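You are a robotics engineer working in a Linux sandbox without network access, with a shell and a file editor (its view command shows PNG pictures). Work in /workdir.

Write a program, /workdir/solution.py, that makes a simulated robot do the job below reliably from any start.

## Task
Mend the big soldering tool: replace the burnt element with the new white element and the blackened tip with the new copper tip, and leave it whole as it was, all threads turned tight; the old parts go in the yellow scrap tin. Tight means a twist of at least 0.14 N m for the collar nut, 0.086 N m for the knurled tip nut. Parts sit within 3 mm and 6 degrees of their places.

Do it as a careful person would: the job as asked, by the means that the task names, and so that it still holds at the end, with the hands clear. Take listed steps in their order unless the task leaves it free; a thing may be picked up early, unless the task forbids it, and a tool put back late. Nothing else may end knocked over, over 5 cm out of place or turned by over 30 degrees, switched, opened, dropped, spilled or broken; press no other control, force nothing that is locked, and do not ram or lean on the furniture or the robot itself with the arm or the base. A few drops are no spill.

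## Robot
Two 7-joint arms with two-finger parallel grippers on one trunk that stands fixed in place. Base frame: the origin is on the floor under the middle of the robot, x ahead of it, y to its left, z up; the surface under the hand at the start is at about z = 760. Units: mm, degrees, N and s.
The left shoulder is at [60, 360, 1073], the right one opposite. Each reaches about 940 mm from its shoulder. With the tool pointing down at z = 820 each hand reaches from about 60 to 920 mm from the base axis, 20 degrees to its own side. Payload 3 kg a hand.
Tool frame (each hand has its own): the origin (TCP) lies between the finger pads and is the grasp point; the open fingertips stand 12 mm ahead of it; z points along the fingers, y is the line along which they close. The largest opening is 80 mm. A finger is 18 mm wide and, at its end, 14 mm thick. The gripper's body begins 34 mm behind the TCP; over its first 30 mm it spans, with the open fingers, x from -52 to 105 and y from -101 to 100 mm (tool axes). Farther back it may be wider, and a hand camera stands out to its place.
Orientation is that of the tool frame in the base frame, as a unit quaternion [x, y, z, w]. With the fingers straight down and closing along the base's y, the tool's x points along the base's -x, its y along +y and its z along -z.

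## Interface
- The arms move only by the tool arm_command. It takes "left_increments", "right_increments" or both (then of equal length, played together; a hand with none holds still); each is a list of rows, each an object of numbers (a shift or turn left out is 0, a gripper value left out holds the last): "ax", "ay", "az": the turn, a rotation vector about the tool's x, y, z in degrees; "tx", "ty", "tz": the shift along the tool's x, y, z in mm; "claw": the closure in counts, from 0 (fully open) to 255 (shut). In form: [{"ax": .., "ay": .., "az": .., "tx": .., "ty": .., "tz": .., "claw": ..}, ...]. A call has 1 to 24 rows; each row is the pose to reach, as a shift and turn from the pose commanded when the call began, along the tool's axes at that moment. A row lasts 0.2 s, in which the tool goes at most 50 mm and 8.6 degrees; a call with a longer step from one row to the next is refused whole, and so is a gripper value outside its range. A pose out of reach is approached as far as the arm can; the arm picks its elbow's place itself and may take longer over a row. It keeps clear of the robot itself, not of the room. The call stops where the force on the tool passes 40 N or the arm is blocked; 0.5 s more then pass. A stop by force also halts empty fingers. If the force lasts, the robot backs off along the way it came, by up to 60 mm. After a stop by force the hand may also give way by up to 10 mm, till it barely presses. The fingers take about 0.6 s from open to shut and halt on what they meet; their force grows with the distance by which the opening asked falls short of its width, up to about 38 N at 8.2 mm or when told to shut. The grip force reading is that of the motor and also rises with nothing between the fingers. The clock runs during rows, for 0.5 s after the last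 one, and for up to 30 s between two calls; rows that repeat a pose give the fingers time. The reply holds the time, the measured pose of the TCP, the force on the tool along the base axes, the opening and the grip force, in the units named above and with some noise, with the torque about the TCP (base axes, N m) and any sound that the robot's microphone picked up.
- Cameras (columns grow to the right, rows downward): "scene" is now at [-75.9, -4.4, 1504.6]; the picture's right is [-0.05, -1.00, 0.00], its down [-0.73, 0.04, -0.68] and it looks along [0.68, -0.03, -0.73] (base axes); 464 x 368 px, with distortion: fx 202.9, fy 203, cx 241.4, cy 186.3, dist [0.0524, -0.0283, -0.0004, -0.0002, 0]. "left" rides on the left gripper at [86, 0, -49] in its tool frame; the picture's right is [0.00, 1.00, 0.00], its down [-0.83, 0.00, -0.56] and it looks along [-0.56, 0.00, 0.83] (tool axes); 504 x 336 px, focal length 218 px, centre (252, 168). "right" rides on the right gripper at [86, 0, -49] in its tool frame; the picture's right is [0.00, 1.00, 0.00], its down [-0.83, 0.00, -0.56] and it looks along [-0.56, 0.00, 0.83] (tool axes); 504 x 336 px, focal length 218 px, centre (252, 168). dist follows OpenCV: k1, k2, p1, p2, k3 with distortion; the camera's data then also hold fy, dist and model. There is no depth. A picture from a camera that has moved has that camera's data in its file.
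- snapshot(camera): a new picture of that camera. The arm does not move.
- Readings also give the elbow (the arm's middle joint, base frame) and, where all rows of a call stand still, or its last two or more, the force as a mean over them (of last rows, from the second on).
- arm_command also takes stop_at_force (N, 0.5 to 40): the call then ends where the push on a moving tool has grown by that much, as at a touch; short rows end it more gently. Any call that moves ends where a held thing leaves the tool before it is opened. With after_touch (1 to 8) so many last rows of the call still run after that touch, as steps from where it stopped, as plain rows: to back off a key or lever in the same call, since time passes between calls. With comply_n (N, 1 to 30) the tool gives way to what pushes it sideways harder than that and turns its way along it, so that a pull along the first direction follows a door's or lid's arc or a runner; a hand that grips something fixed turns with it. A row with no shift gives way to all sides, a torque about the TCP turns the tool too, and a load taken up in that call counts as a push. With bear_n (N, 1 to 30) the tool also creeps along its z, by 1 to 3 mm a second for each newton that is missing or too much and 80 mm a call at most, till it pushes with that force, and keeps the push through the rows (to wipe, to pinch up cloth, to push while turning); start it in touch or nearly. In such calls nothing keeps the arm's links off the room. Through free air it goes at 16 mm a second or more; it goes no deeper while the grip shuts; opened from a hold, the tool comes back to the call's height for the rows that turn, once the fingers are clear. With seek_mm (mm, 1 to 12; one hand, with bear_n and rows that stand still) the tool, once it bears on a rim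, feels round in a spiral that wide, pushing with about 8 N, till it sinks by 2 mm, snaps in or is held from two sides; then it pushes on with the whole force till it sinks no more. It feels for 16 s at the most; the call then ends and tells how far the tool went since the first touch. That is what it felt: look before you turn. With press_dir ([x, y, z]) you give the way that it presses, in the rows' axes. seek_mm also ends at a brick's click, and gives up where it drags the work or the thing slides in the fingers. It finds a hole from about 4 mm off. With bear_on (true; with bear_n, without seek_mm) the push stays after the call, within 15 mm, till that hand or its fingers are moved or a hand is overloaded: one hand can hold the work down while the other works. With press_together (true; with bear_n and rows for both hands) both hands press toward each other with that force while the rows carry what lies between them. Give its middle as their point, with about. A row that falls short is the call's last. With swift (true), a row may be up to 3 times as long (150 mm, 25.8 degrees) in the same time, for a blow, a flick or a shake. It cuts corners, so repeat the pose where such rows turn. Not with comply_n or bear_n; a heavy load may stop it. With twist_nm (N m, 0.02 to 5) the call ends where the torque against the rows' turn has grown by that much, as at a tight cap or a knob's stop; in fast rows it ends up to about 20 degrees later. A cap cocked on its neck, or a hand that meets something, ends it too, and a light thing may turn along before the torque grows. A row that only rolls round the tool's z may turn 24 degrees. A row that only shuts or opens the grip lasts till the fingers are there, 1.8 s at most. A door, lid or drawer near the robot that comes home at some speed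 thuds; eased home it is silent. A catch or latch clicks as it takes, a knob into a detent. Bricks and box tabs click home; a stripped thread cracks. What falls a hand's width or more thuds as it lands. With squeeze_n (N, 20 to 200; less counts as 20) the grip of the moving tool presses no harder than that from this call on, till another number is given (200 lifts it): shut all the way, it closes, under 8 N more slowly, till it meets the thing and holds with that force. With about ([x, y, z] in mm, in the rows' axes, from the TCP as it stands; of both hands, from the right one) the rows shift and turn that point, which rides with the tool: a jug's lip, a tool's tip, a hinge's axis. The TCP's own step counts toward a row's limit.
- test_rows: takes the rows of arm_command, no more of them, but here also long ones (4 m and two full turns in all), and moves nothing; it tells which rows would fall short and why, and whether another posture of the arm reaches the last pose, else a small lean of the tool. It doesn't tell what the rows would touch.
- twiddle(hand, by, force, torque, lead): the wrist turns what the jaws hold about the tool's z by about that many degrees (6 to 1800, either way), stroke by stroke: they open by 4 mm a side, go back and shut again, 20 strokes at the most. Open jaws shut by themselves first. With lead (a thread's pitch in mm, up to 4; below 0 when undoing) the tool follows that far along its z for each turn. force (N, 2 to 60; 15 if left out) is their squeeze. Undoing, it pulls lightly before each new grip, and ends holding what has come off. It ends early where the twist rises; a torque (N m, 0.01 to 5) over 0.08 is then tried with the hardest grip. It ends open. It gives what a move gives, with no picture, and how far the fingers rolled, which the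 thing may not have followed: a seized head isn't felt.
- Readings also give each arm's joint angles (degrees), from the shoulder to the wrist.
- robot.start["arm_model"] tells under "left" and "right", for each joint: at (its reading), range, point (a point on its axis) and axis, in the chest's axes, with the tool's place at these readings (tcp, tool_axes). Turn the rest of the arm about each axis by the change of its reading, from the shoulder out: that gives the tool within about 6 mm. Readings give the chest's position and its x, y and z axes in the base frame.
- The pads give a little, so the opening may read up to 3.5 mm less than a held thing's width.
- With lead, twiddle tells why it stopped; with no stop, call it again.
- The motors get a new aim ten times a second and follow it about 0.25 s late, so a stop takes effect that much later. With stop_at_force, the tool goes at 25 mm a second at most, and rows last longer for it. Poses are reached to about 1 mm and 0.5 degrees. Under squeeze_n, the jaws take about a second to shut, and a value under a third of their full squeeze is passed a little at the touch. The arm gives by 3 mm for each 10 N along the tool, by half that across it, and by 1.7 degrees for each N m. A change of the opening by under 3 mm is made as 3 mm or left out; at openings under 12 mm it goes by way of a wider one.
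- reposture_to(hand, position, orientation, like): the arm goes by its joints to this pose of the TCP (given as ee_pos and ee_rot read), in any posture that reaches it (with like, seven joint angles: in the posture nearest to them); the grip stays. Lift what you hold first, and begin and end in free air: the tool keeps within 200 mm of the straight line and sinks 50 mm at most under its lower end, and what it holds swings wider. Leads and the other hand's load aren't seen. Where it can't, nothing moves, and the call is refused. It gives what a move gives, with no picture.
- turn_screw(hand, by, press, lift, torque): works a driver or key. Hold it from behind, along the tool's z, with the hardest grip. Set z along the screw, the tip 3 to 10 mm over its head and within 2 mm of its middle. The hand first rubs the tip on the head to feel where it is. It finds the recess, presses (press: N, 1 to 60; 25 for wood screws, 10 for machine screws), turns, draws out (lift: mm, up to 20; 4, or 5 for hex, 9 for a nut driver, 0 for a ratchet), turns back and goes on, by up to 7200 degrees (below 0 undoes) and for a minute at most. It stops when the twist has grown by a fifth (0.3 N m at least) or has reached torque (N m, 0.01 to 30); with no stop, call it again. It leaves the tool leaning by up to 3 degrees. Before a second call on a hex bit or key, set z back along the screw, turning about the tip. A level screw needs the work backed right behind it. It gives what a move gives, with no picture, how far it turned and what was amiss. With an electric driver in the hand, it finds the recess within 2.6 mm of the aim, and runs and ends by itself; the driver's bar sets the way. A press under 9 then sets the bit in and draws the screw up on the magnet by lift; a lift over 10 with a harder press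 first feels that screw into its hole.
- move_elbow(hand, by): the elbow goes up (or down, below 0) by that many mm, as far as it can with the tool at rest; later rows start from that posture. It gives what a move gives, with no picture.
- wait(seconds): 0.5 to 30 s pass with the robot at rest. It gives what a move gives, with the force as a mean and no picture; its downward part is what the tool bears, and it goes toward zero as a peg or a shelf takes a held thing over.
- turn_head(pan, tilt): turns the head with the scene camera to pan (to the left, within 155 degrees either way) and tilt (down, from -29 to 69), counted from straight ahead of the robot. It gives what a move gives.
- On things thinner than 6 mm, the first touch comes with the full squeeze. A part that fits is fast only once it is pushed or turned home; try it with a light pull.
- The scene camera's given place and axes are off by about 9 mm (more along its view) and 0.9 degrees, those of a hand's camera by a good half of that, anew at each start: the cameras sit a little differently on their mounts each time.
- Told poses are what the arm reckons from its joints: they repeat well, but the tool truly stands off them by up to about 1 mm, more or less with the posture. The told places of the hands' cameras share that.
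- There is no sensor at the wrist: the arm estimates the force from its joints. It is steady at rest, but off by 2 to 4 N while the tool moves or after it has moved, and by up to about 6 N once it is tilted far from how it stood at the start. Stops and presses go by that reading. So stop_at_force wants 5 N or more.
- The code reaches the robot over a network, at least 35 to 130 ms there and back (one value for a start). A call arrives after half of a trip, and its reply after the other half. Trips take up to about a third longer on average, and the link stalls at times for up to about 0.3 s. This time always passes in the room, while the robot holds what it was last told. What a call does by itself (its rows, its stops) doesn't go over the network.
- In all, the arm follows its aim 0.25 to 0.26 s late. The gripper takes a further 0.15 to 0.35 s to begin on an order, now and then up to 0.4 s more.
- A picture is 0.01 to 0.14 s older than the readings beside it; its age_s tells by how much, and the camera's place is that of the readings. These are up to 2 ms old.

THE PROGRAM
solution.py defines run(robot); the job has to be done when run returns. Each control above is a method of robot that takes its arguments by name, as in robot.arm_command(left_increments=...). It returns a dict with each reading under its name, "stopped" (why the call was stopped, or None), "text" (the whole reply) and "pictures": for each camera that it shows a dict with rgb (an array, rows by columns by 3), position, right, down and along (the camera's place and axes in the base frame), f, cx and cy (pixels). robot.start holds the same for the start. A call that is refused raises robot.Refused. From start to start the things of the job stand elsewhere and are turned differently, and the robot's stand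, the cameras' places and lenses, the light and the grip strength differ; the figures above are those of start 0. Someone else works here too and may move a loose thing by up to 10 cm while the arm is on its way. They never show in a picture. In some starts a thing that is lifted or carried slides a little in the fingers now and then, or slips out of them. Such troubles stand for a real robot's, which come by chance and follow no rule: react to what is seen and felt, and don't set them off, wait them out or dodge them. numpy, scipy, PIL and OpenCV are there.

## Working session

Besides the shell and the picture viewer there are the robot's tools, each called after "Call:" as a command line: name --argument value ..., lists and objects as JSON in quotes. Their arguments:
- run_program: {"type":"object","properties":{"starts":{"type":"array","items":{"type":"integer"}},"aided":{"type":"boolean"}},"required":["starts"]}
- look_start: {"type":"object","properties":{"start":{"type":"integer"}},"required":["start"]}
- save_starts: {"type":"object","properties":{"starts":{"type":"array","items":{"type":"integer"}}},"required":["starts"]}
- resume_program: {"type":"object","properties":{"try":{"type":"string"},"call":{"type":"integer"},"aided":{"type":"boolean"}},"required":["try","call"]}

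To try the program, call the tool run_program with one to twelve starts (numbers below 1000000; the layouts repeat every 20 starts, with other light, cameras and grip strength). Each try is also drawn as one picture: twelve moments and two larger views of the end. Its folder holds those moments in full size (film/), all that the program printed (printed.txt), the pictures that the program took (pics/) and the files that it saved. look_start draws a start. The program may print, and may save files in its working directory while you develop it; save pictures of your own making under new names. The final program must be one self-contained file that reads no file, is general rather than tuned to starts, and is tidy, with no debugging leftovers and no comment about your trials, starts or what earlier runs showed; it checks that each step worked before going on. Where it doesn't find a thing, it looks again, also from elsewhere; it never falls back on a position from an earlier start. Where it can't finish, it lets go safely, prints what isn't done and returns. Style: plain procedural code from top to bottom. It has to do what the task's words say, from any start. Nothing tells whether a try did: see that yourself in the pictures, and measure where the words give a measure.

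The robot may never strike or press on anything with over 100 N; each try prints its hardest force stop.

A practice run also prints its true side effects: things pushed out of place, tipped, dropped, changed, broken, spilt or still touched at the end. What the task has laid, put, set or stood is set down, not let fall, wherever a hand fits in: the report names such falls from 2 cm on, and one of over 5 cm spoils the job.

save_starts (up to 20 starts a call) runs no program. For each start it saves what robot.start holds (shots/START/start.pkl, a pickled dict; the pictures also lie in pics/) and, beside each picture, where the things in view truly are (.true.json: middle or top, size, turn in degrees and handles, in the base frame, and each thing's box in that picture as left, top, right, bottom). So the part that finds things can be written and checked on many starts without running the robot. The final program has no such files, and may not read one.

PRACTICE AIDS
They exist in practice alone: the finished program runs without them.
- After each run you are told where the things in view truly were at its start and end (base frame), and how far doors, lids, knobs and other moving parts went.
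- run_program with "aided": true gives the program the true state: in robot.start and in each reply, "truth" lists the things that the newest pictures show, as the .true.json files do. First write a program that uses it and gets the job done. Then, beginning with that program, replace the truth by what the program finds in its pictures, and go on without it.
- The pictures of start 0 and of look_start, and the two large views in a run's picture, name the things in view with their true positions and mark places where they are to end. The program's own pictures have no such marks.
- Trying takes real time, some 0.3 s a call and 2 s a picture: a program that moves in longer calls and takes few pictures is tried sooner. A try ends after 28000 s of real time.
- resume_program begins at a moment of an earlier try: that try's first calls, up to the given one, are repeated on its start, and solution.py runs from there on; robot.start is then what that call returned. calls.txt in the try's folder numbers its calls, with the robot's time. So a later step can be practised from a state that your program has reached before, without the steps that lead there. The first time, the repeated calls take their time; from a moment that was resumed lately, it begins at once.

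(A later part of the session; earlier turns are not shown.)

```bash
cd /workdir; ls; wc -l src/*; cat dev/build.sh; cat dev/exp.sh
```

```text
dev
old
pics
runs
shots
solution.py
src
start0
  184 src/a_motion.py
  215 src/b_vision.py
  117 src/c_find.py
  358 src/d_bench.py
  383 src/e_parts.py
  228 src/f_job.py
   48 src/z_debug.py
 1533 total
#!/bin/bash
cd /workdir
if [ "$1" = final ]; then cat src/[a-y]_*.py | grep -v '#DBG' > solution.py; else cat src/[a-y]_*.py src/z_debug.py > solution.py; fi
python3 -m py_compile solution.py && rm -rf __pycache__ && wc -l solution.py
#!/bin/bash
cd /workdir; cat src/[a-y]_*.py src/z_debug.py $1 > solution.py; python3 -m py_compile solution.py && rm -rf __pycache__
```

```bash
cd /workdir; cat src/a_motion.py
```

```text
"""Mend the soldering tool: new element, new tip, old parts into the scrap tin."""
import math
import re

import cv2
import numpy as np
from scipy import optimize
from scipy.spatial.transform import Rotation

BEARING_GIVE = 0.47  # mm that the commanded pose leads the hand for each N that it bears with
TABLE_GUESS = 760.0
RIGHT_SHOULDER = np.array([60.0, -360.0, 1073.0])
REST = np.array([450.0, -420.0, 1220.0])  # free air before the right shoulder
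REST_POSTURE = [0, -25, 0, 125, 0, 80, 0]
UP = np.array([0.0, 0.0, 1.0])

S = {}  # the robot, its last readings and what is known of the bench


class GiveUp(Exception):
    """The job cannot be carried on."""


class Dropped(Exception):
    """The part has left the fingers."""


# ---------------------------------------------------------------- moving

def heading(yaw):
    return np.array([math.cos(math.radians(yaw)), math.sin(math.radians(yaw)), 0.0])


def bearing(vector):
    return math.degrees(math.atan2(vector[1], vector[0]))


def wrap(angle, period=360.0):
    return (angle + period / 2) % period - period / 2


def level(point, z):
    return np.array([point[0], point[1], z], float)


def attitude(yaw, tilt=0.0):
    """Tool axes with the fingers down, swung by tilt towards the heading yaw."""
    return Rotation.from_euler("ZY", [yaw, -tilt], degrees=True).as_matrix() @ np.diag([-1.0, 1.0, -1.0])


def listen(reply):
    """The push fit of the element snaps as it takes and pops as it comes loose."""
    for sounds in re.findall(r"heard.*", reply["text"]):
        for sound in re.findall(r"snap|pop", sounds):
            S["popped"] = sound == "pop"


def note(reply):
    listen(reply)
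    S["pos"] = np.array(reply["right_ee_pos"], float)
    S["rot"] = Rotation.from_quat(reply["right_ee_rot"]).as_matrix()
    S["force"] = np.array(reply["right_ft_force"], float)
    S["width"] = reply["right_gripper_width"]
    S["reply"] = reply
    return reply


def adopt_measured():
    """Count the following moves from where the hand really is."""
    S["aim"], S["aim_rot"] = S["pos"].copy(), S["rot"].copy()
    S["yaw"] += wrap(bearing(S["rot"][:, 1]) - 90 - S["yaw"])
    S["tilt"] = math.degrees(math.atan2(S["rot"][:, 2] @ heading(S["yaw"]), -S["rot"][2, 2]))


def closure(opening):
    return int(round(255 * (1 - opening / 80)))


def rows_for(poses):
    rows = []
    for point, yaw, tilt in poses:
        shift = S["aim_rot"].T @ (point - S["aim"])
        turn = Rotation.from_matrix(S["aim_rot"].T @ attitude(yaw, tilt)).as_rotvec(degrees=True)
        rows.append(dict(zip(("tx", "ty", "tz", "ax", "ay", "az"), map(float, [*shift, *turn]))))
    return rows


def send(rows, end, **options):
    """Play rows and keep track of the commanded pose. Tells why they stopped, or None."""
    begin = S["aim"]
    reply = note(S["robot"].arm_command(right_increments=rows, **options))
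    S["aim"], S["aim_rot"], S["yaw"], S["tilt"] = end
    why = reply["stopped"]
    if why and "row's line" in why and np.linalg.norm(end[0] - begin) > 0.1:
        way = (end[0] - begin) / np.linalg.norm(end[0] - begin)
        S["aim"] = begin + way * ((S["pos"] - begin) @ way)
    elif why:
        adopt_measured()
    elif "bear_n" in options:
        along = S["aim_rot"][:, 2]
        S["aim"] = S["aim"] + along * ((S["pos"] - S["aim"] - S["force"] * BEARING_GIVE) @ along)
    dbg_move(rows, options)  #DBG
    if "out of reach" in reply["text"]:
        adopt_measured()
        why = "out of reach"
    if S["holding"] and (S["width"] < 3 or "left the tool" in (why or "")):
        raise Dropped
    return why


def follow(poses, opening=None, **options):
    for first in range(0, len(poses), 20):
        part = poses[first:first + 20]
        rows = rows_for(part)
        if opening is not None:
            rows[0]["claw"] = closure(opening)
        point, yaw, tilt = part[-1]
        why = send(rows, (point, attitude(yaw, tilt), yaw, tilt), **options)
        if why:
            return why
    return None


def line(point, yaw=None, tilt=None, step=40.0):
    point = np.array(point, float)
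    yaw = S["yaw"] if yaw is None else yaw
    tilt = S["tilt"] if tilt is None else tilt
    turn = math.hypot(yaw - S["yaw"], tilt - S["tilt"])
    count = max(1, math.ceil(max(np.linalg.norm(point - S["aim"]) / step, turn / 7.5)))
    return [(S["aim"] + (point - S["aim"]) * k, S["yaw"] + (yaw - S["yaw"]) * k, S["tilt"] + (tilt - S["tilt"]) * k)
            for k in np.arange(1, count + 1) / count]


def move(point, yaw=None, tilt=None, step=40.0, **options):
    return follow(line(point, yaw, tilt, step), **options)


def go(point, yaw=None, tilt=None, **options):
    """A move through free air, which nothing may stop."""
    yaw, tilt = S["yaw"] if yaw is None else yaw, S["tilt"] if tilt is None else tilt
    why = move(point, yaw, tilt, **options)
    if why and "left the tool" in why:
        why = move(point, yaw, tilt, **options)
    if why:
        raise GiveUp(f"a move was stopped: {why}")


def in_reach(poses):
    return "fall short" not in S["robot"].test_rows(right_increments=rows_for(poses))["text"]


def settle(point, yaw, tilt=0.0):
    """Go to a pose and work off the lag that the joints' friction leaves."""
    go(point, yaw, tilt)
    for _ in range(3):
        if np.linalg.norm(S["pos"] - point) < 0.45:
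            break
        adopt_measured()
        go(point, yaw, tilt)


def roll(angle, **options):
    """Turn about the fingers' own axis; above 0 is anticlockwise from above."""
    count = math.ceil(abs(angle) / 20)
    rows = [{"az": -angle * (k + 1) / count} for k in range(count)]
    end_rot = S["aim_rot"] @ Rotation.from_euler("z", -angle, degrees=True).as_matrix()
    return send(rows, (S["aim"], end_rot, S["yaw"] + angle, S["tilt"]), **options)


def jaws(opening):
    """Open to that width, or shut with 0. Gives the width reached."""
    if opening:
        S["holding"] = None
    note(S["robot"].arm_command(right_increments=[{"claw": closure(opening)}]))
    dbg_move([opening], {})  #DBG
    return S["width"]


def begin(robot):
    S.clear()
    S.update(robot=robot, yaw=0.0, holding=None, popped=False, places={}, fallen=set(), rack=[], scrap=0, doubts=[],
             mount=np.zeros(6), table=TABLE_GUESS)
    note(robot.start)
    adopt_measured()
```

```bash
cd /workdir; cat src/b_vision.py src/c_find.py
```

```text
# ---------------------------------------------------------------- seeing

TIN_SIZE = (120.0, 75.0, 22.0)
# Outlines as (radius, height): from the foot, over the top, to the rim of the bore.
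SHAPES = {
    "tip nut": [(7.2, 0), (10.2, 0), (10.2, 13.5), (9.8, 14), (9.8, 17), (6.1, 17)],
    "sleeve": [(4.3, 0), (6.8, 0), (6.8, 1.2), (5.6, 1.2), (5.6, 18), (4.3, 18)],
    "tip": [(4, 0), (4, 16), (6.8, 16), (6.8, 18), (4.1, 18), (4.1, 38), (0.5, 58)],
    "barrel": [(20, 0), (20, 31), (12.3, 32), (12.3, 34), (6.8, 34), (6.8, 62), (5, 62)],
    "head": [(20, 0), (20, 31), (12.3, 32), (12.3, 34), (6.8, 34), (6.8, 52), (10.2, 52), (10.2, 65.5), (9.8, 69),
             (5.6, 69), (5.6, 82), (4.1, 82), (4.1, 84), (0.5, 104)],
    "spacer": [(7.3, 0), (14, 0), (14, 16), (4.5, 16)],
    "element": [(7, 0), (7, 20), (4.2, 20), (4.2, 66)],
    "tool": [(20, 0), (20, 31), (12.3, 32), (12.3, 59), (6.8, 59), (6.8, 77), (10.2, 77), (10.2, 90.5), (9.8, 94),
             (5.6, 94), (5.6, 107), (4.1, 107), (4.1, 109), (0.5, 129)],
}
HANGING_COLLAR = [(20, -25), (20, 6), (12.3, 7)]
LYING_COLLAR = [(16, 0), (20, 0), (20, 31), (12.3, 32), (6.8, 32), (6.8, 52)]
COLLAR_ON_TOOL = [(20, 0), (20, 31), (12.3, 32)]
NUT_ON_TOOL = [(10.2, 0), (10.2, 13.5), (9.8, 14), (9.8, 17), (5.8, 17)]


def placed(view, mount):
    """The camera's place and axes, corrected for how it sits on its mount."""
    told = Rotation.from_matrix([view["right"], view["down"], view["along"]]).as_matrix()
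    twist = Rotation.from_rotvec(mount[3:], degrees=True).as_matrix()
    return np.array(view["position"]) + mount[:3] @ told, twist @ told


def prepared(picture, mount):
    view = dict(picture)
    view["eye"], view["axes"] = placed(view, mount)
    shade = cv2.GaussianBlur(np.log(view["rgb"].astype(np.float32) + 40), (0, 0), 0.7)
    view["slope"] = [np.gradient(shade, axis=axis) for axis in (1, 0)]
    return view


def project(view, points):
    local = (points - view["eye"]) @ view["axes"].T
    flat = local[..., :2] / np.maximum(local[..., 2:], 1.0)
    if "dist" in view:
        square = np.minimum((flat ** 2).sum(-1, keepdims=True), 3.0)
        flat = flat * (1 + view["dist"][0] * square + view["dist"][1] * square ** 2)
    return (flat * view["f"] + [view["cx"] - 0.5, view["cy"] - 0.5]).astype(np.float32)


def sample(image, pixels, outside=0.0):
    return cv2.remap(image, pixels, None, cv2.INTER_LINEAR, borderValue=(outside,) * 4)


def outline(shape, foot, axis, eye):
    """Points and tangents of the edges that a turned part shows to an eye."""
    shape = np.array(shape, float)
    rise = (eye - foot) @ axis
    front = eye - foot - rise * axis
    reach = np.linalg.norm(front)
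    frame = np.array([front / reach, np.cross(axis, front / reach), axis])
    points, tangents = [], []
    for radius, height in shape[shape[:, 0] > 2]:
        angle = np.linspace(0, 2 * np.pi, int(16 + 2 * radius), endpoint=False)
        points.append(np.c_[radius * np.cos(angle), radius * np.sin(angle), np.full(len(angle), height)])
        tangents.append(np.c_[-np.sin(angle), np.cos(angle), 0 * angle])
    for (r0, h0), (r1, h1) in zip(shape, shape[1:]):
        if h1 - h0 > 3:
            slant = (r1 - r0) / (h1 - h0)
            cosine = np.clip((r0 + slant * (rise - h0)) / reach, -1, 1)
            for sine in np.array([1, -1]) * math.sqrt(1 - cosine ** 2):
                way = np.array([slant * cosine, slant * sine, 1.0])
                steps = np.arange(0.7, h1 - h0, 1.4)[:, None]
                points.append([r0 * cosine, r0 * sine, h0] + steps * way)
                tangents.append(way + 0 * steps)
    points, tangents = np.vstack(points), np.vstack(tangents)
    sight = [reach, 0, rise] - points
    sight /= np.linalg.norm(sight, axis=1)[:, None]
    ray = points[:, None] + np.arange(0.7, 110, 0.7)[:, None] * sight[:, None]
    girth = np.interp(ray[..., 2], shape[:, 1] + 1e-6 * np.arange(len(shape)), shape[:, 0], left=0, right=0)
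    seen = ~(np.hypot(ray[..., 0], ray[..., 1]) < girth - 0.25).any(1)
    return foot + points[seen] @ frame, tangents[seen] @ frame


def edge_match(view, edges, shifts):
    """For each shift of the edges, how well the picture shows them: 0 not at all, 1 throughout."""
    points, tangents = edges
    along = project(view, points + tangents) - project(view, points)
    along /= np.linalg.norm(along, axis=1)[:, None] + 1e-9
    pixels = project(view, points + shifts[:, None])
    dx, dy = (sample(slope, pixels) for slope in view["slope"])
    across = np.linalg.norm(dx * along[:, 1:] - dy * along[:, :1], axis=2)
    lengthwise = np.linalg.norm(dx * along[:, :1] + dy * along[:, 1:], axis=2)
    return ((across - lengthwise) / (across + lengthwise + 0.1)).mean(1)


def bore_match(views, shape, foot, axis=UP):
    """How clearly the ends of a ring show its dark bore: 0 or less not at all, 1 throughout."""
    ring = np.array([heading(turn)[:2] for turn in range(0, 360, 10)]) @ np.linalg.svd(axis[None])[2][1:]
    matches = []
    for view in views:
        shade = np.log(view["rgb"].astype(np.float32).mean(2) + 40)
        for (radius, height), way in ((shape[0], -axis), (shape[-1], axis)):
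            middle = foot + height * axis
            if (view["eye"] - middle) @ way > 0.25 * np.linalg.norm(view["eye"] - middle):
                inner, outer = (sample(shade, project(view, middle + (radius + side) * ring[None]))
                                for side in (-0.9, 0.9))
                matches.append(np.tanh(4 * (outer - inner)).mean())
    return float(np.mean(matches or 0))


def grid(reach, step):
    steps = np.arange(-round(reach / step), round(reach / step) + 1) * step
    return np.array([(x, y, 0.0) for x in steps for y in steps])


def locate(views, shape, foot, reach=6.0, height_slack=1.0, axis=UP, avoid=()):
    """The foot of a part within reach of a guess, and how well it matches."""
    cells = grid(reach - 15, 30.0) if reach > 20 else np.zeros((1, 3))
    shifts = grid(16.5, 1.5) if reach > 20 else grid(reach, 0.8)
    found = []
    for cell in foot + cells:
        match = np.mean([edge_match(view, outline(shape, cell, axis, view["eye"]), shifts) for view in views], 0)
        for place in avoid:
            match[np.linalg.norm((cell + shifts - place)[:, :2], axis=1) < 12] = -1
        found.append((match.max(), cell + shifts[match.argmax()]))
    results = []
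    for _, start in sorted(found, key=lambda entry: -entry[0])[:3]:
        edges = [outline(shape, start, axis, view["eye"]) for view in views]
        shift = np.zeros(3)
        for step in (1.0, 0.7, 0.5, 0.3, 0.2, 0.1):
            trials = shift + step * (np.indices((5, 5, 5)).reshape(3, -1).T - 2)
            match = np.mean([edge_match(view, edge, trials) for view, edge in zip(views, edges)], 0)
            best = (match - 0.004 * (trials[:, 2] / height_slack) ** 2).argmax()
            shift = trials[best]
        results.append((start + shift, float(match[best])))
    return max(results, key=lambda result: result[1])


def resting(shape, middle, yaw, dip):
    """Foot and axis of a part that rests on the bench at middle, its top towards yaw and dipping by that angle."""
    axis = math.cos(math.radians(dip)) * heading(yaw) - math.sin(math.radians(dip)) * UP
    height = max(radius * math.hypot(*axis[:2]) - along * axis[2] for radius, along in shape)
    return level(middle - axis * shape[-1][1] / 2, middle[2] + height), axis


def height_of(views, shape, foot, reach=6.0):
    """The height of the foot of a part that stands on a known axis, and how well it matches."""
    shifts = np.arange(-reach, reach, 0.1)[:, None] * UP
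    match = np.mean([edge_match(view, outline(shape, foot, UP, view["eye"]), shifts) for view in views], 0)
    return foot[2] + shifts[match.argmax(), 2], float(match.max())


def feature_tracks(views):
    """Rows of (track, view, column, row) for the spots that several pictures share."""
    spots = []
    for view in views:
        grey = cv2.cvtColor(view["rgb"], cv2.COLOR_RGB2GRAY)
        above_fingers = np.zeros_like(grey)
        above_fingers[:int(0.7 * len(grey))] = 255
        finder = cv2.SIFT_create(1200, contrastThreshold=0.02, enable_precise_upscale=True)
        keys, looks = finder.detectAndCompute(grey, above_fingers)
        pixels = np.array([key.pt for key in keys])
        spots.append((pixels, np.sqrt(looks / looks.sum(1, keepdims=True)), *sight_lines(view, pixels, np.zeros(6))))
    tracks, owner = [], {}
    for i, j in zip(*np.triu_indices(len(views), 1)):
        (_, looks_i, eye_i, rays_i), (_, looks_j, eye_j, rays_j) = spots[i], spots[j]
        normal = np.cross(eye_j - eye_i, rays_i)
        off_plane = np.abs(normal @ rays_j.T) / (np.linalg.norm(normal, axis=1)[:, None] + 1e-9)
        likeness = looks_i @ looks_j.T * (off_plane < 0.08)
        partner = likeness.argmax(1)
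        second, first = np.sqrt(np.maximum(2 - 2 * np.partition(likeness, -2, axis=1)[:, -2:], 0)).T
        mutual = likeness.argmax(0)[partner] == np.arange(len(partner))
        for a in np.flatnonzero(mutual & (first < 0.75 * second) & (first < 0.4)):
            track = owner.get((i, a)) or owner.get((j, partner[a]))
            if track is None:
                track = {}
                tracks.append(track)
            track.setdefault(i, a)
            track.setdefault(j, partner[a])
            owner[i, a] = owner[j, partner[a]] = track
    return np.array([(n, i, *spots[i][0][a]) for n, track in enumerate(tracks) for i, a in track.items()])


def sight_lines(view, pixels, mount):
    eye, axes = placed(view, mount)
    rays = np.c_[(pixels + 0.5 - [view["cx"], view["cy"]]) / view["f"], np.ones(len(pixels))] @ axes
    return eye, rays / np.linalg.norm(rays, axis=1)[:, None]


def triangulate(views, tracks, mount):
    """Each row's point in the room, its distance from the eye and its error in pixels."""
    number = tracks[:, 0].astype(int)
    eyes, rays = np.zeros((2, len(tracks), 3))
    for i, view in enumerate(views):
        rows = tracks[:, 1] == i
        eyes[rows], rays[rows] = sight_lines(view, tracks[rows, 2:], mount)
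    across = np.eye(3) - rays[:, :, None] * rays[:, None, :]
    matrix, target = np.zeros((number.max() + 1, 3, 3)) + 1e-9 * np.eye(3), np.zeros((number.max() + 1, 3, 1))
    np.add.at(matrix, number, across)
    np.add.at(target, number, across @ eyes[:, :, None])
    points = np.linalg.solve(matrix, target)[number, :, 0]
    distance = np.linalg.norm(points - eyes, axis=1)
    return points, distance, ((points - eyes) / distance[:, None] - rays) * views[0]["f"]


def calibrate(views):
    """The hand camera's offset on its mount (mm, degrees) and the points that it was found from."""
    tracks, mount = feature_tracks(views), np.zeros(6)
    usual = np.array([5, 5, 8, 0.5, 0.5, 0.5])
    for gate in (8.0, 2.5, 1.2):
        _, distance, error = triangulate(views, tracks, mount)
        wrong = (np.linalg.norm(error, axis=1) > gate) | (distance < 110) | (distance > 900)
        good = tracks[~np.isin(tracks[:, 0], tracks[wrong, 0])]
        mount = optimize.least_squares(lambda m: np.r_[triangulate(views, good, m)[2].ravel(), 0.3 * m / usual],
                                       mount, loss="soft_l1", f_scale=gate / 5, x_scale=usual).x
    return mount, np.unique(triangulate(views, good, mount)[0], axis=0)


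def yellowness(view):
    red, green, blue = np.moveaxis(np.log(view["rgb"].astype(np.float32) + 12), 2, 0)
    yellow = np.minimum(red, green) - blue
    return yellow - np.median(yellow)


def spot_tool(view, table):
    """Where on the bench a dark column with a brass nut stands on light ground, and how clearly."""
    feet = grid(600, 6.0) + [600, 0, table]
    feet = feet.reshape(201, 201, 3)
    side = np.cross(UP, feet - view["eye"])
    side /= np.linalg.norm(side, axis=2, keepdims=True)
    light = cv2.GaussianBlur(np.log(view["rgb"].astype(np.float32).mean(2) + 12), (0, 0), 0.7)
    yellow = cv2.GaussianBlur(yellowness(view), (0, 0), 0.7)

    def at(image, aside, height):
        return sample(image, project(view, feet + aside * side + height * UP), np.nan)

    brass = at(yellow, 0, 177) - np.maximum.reduce([at(yellow, -22, 177), at(yellow, 22, 177), at(yellow, 0, 120)])
    collar = (at(light, -34, 110) + at(light, 34, 110)) / 2 - np.maximum(at(light, -8, 110), at(light, 8, 110))
    stand = np.maximum(at(light, -75, 0), at(light, 75, 0)) - np.maximum(at(light, -22, 10), at(light, 22, 10))
    clarity = np.nan_to_num(np.minimum.reduce([2 * brass, collar, stand]), nan=-1.0)
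    return feet.reshape(-1, 3)[clarity.argmax()], float(clarity.max())


def spot_tin(views, around, reach=260.0):
    """The middle and heading of the yellow tin, and how well it matches."""
    step = 2.0
    side = 2 * round(reach / step) + 1
    places = (grid(reach, step) + around + 0.75 * TIN_SIZE[2] * UP).reshape(side, side, 3)
    votes = np.zeros((side, side), np.float32)
    for view in views:
        yellow = np.clip((yellowness(view) - 0.33) * 8, -1, 1)
        rows, columns = np.indices(yellow.shape) - np.array([view["cy"], view["cx"]])[:, None, None]
        yellow[(rows > 56) | (rows > 0) & (np.abs(columns) < 16)] = 0  # fingers and held part
        votes += sample(yellow, project(view, places)) / len(views)
    offsets = grid(86, step).reshape(87, 87, 3)
    best = (-1.0, None, None)
    for yaw in range(0, 180, 4):
        beyond = np.maximum(np.abs(offsets @ heading(yaw)) - TIN_SIZE[0] / 2,
                            np.abs(offsets @ heading(yaw + 90)) - TIN_SIZE[1] / 2)
        inside, margin = beyond < 0, (beyond > 0) & (beyond < 14)
        match = cv2.filter2D(votes, -1, inside / inside.sum() - 0.5 * margin / margin.sum(),
                             borderType=cv2.BORDER_CONSTANT) / 1.5
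        if match.max() > best[0]:
            best = (float(match.max()), places.reshape(-1, 3)[match.argmax()], yaw)
    return level(best[1], around[2]), best[2], best[0]


def tin_filling(view, tin, yaw):
    """How many square millimetres of the tin's floor are covered."""
    spots = grid(50, 2.0)
    spots = spots[np.abs(spots[:, 1]) <= 28]
    floor = tin + 8 * UP + spots[:, :1] * heading(yaw) + spots[:, 1:2] * heading(yaw + 90)
    yellow = sample(yellowness(view), project(view, floor[None]))
    return 4 * int(np.sum(yellow < 0.5 * np.percentile(yellow, 75)))


def warmth(view, points):
    """How much redder than blue the picture is at those points."""
    red, _, blue = np.log(sample(view["rgb"].astype(np.float32), project(view, points[None]))[0] + 12).T
    return float(np.median(red - blue))


def spot_copper(views, around):
    """The place on the bench where most pictures show an upright copper-red rod."""
    feet = (grid(300, 2.0) + around).reshape(301, 301, 3)
    votes = []
    for view in views:
        red, green, _ = np.moveaxis(np.log(view["rgb"].astype(np.float32) + 30), 2, 0)
        redness = cv2.GaussianBlur(red - green, (0, 0), 0.8)
        votes.append(np.min([sample(redness, project(view, feet + height * UP)) for height in (24, 32, 40)], 0))
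    return feet.reshape(-1, 3)[np.mean(votes, 0).argmax()]


def flattened(view, places):
    """What the picture shows at those places, less its broad shading and the fingers."""
    shade = np.log(view["rgb"].astype(np.float32) + 30)
    detail = cv2.GaussianBlur(shade, (0, 0), 1.0) - cv2.GaussianBlur(shade, (0, 0), 6)
    detail[int(view["cy"]) + 56:, 130:-130] = np.nan
    return np.ma.masked_invalid(sample(detail, project(view, places), np.nan))


def spot_changes(before, now, around, reach):
    """The places on the free bench top where the pictures show something new, clearest first."""
    side = 2 * round(reach / 2) + 1
    places = (grid(reach, 2.0) + around).reshape(side, side, 3)
    old, new = (np.ma.stack([flattened(view, places) for view in views]) for views in (before, now))
    noise, change = (abs(flats - np.ma.median(old, axis=0)).mean(3) for flats in (old, new))
    noise = cv2.GaussianBlur(np.where(noise.count(0) >= 3, np.ma.median(noise, axis=0).filled(1), 1), (0, 0), 2.0)
    quiet = (noise < 2.2 * np.percentile(noise, 10)).astype(np.uint8)
    top = cv2.dilate(cv2.erode(quiet, np.ones((9, 9))), np.ones((17, 17)))
    change = top * cv2.GaussianBlur(change.min(0).filled(0), (0, 0), 2.0)
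    peaks = (change > 0.04) & (change == cv2.dilate(change, np.ones((11, 11))))
    log("CHANGES", *["%d,%d:%.3f" % (*p[:2], c) for p, c in sorted(zip(places[peaks], change[peaks]), key=lambda e: -e[1])[:12]])  #DBG
    return places[peaks][np.argsort(-change[peaks])]


def table_height(points):
    heights = np.sort(points[np.abs(points[:, 2] - TABLE_GUESS) < 80, 2])
    near = np.abs(heights[:, None] - heights) < 3
    return float(np.median(heights[near[near.sum(1).argmax()]]))


def leaning_plane(points, table):
    """The leaflet: a point of it and its normal, which points up and towards the work."""
    points = points[points[:, 2] > table + 15]
    corners = points[np.random.default_rng(0).integers(len(points), size=(3, 1500))]
    normals = np.cross(corners[1] - corners[0], corners[2] - corners[0])
    normals /= np.linalg.norm(normals, axis=1)[:, None] + 1e-9
    near = np.abs(normals @ points.T - (normals * corners[0]).sum(1)[:, None]) < 3
    leaning = (np.abs(normals[:, 2]) > 0.2) & (np.abs(normals[:, 2]) < 0.9)
    sheet = points[near[(near.sum(1) * leaning).argmax()]]
    normal = np.linalg.svd(sheet - sheet.mean(0), full_matrices=False)[2][2]
    return sheet.mean(0), normal * np.sign(normal[2]), len(sheet)
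```

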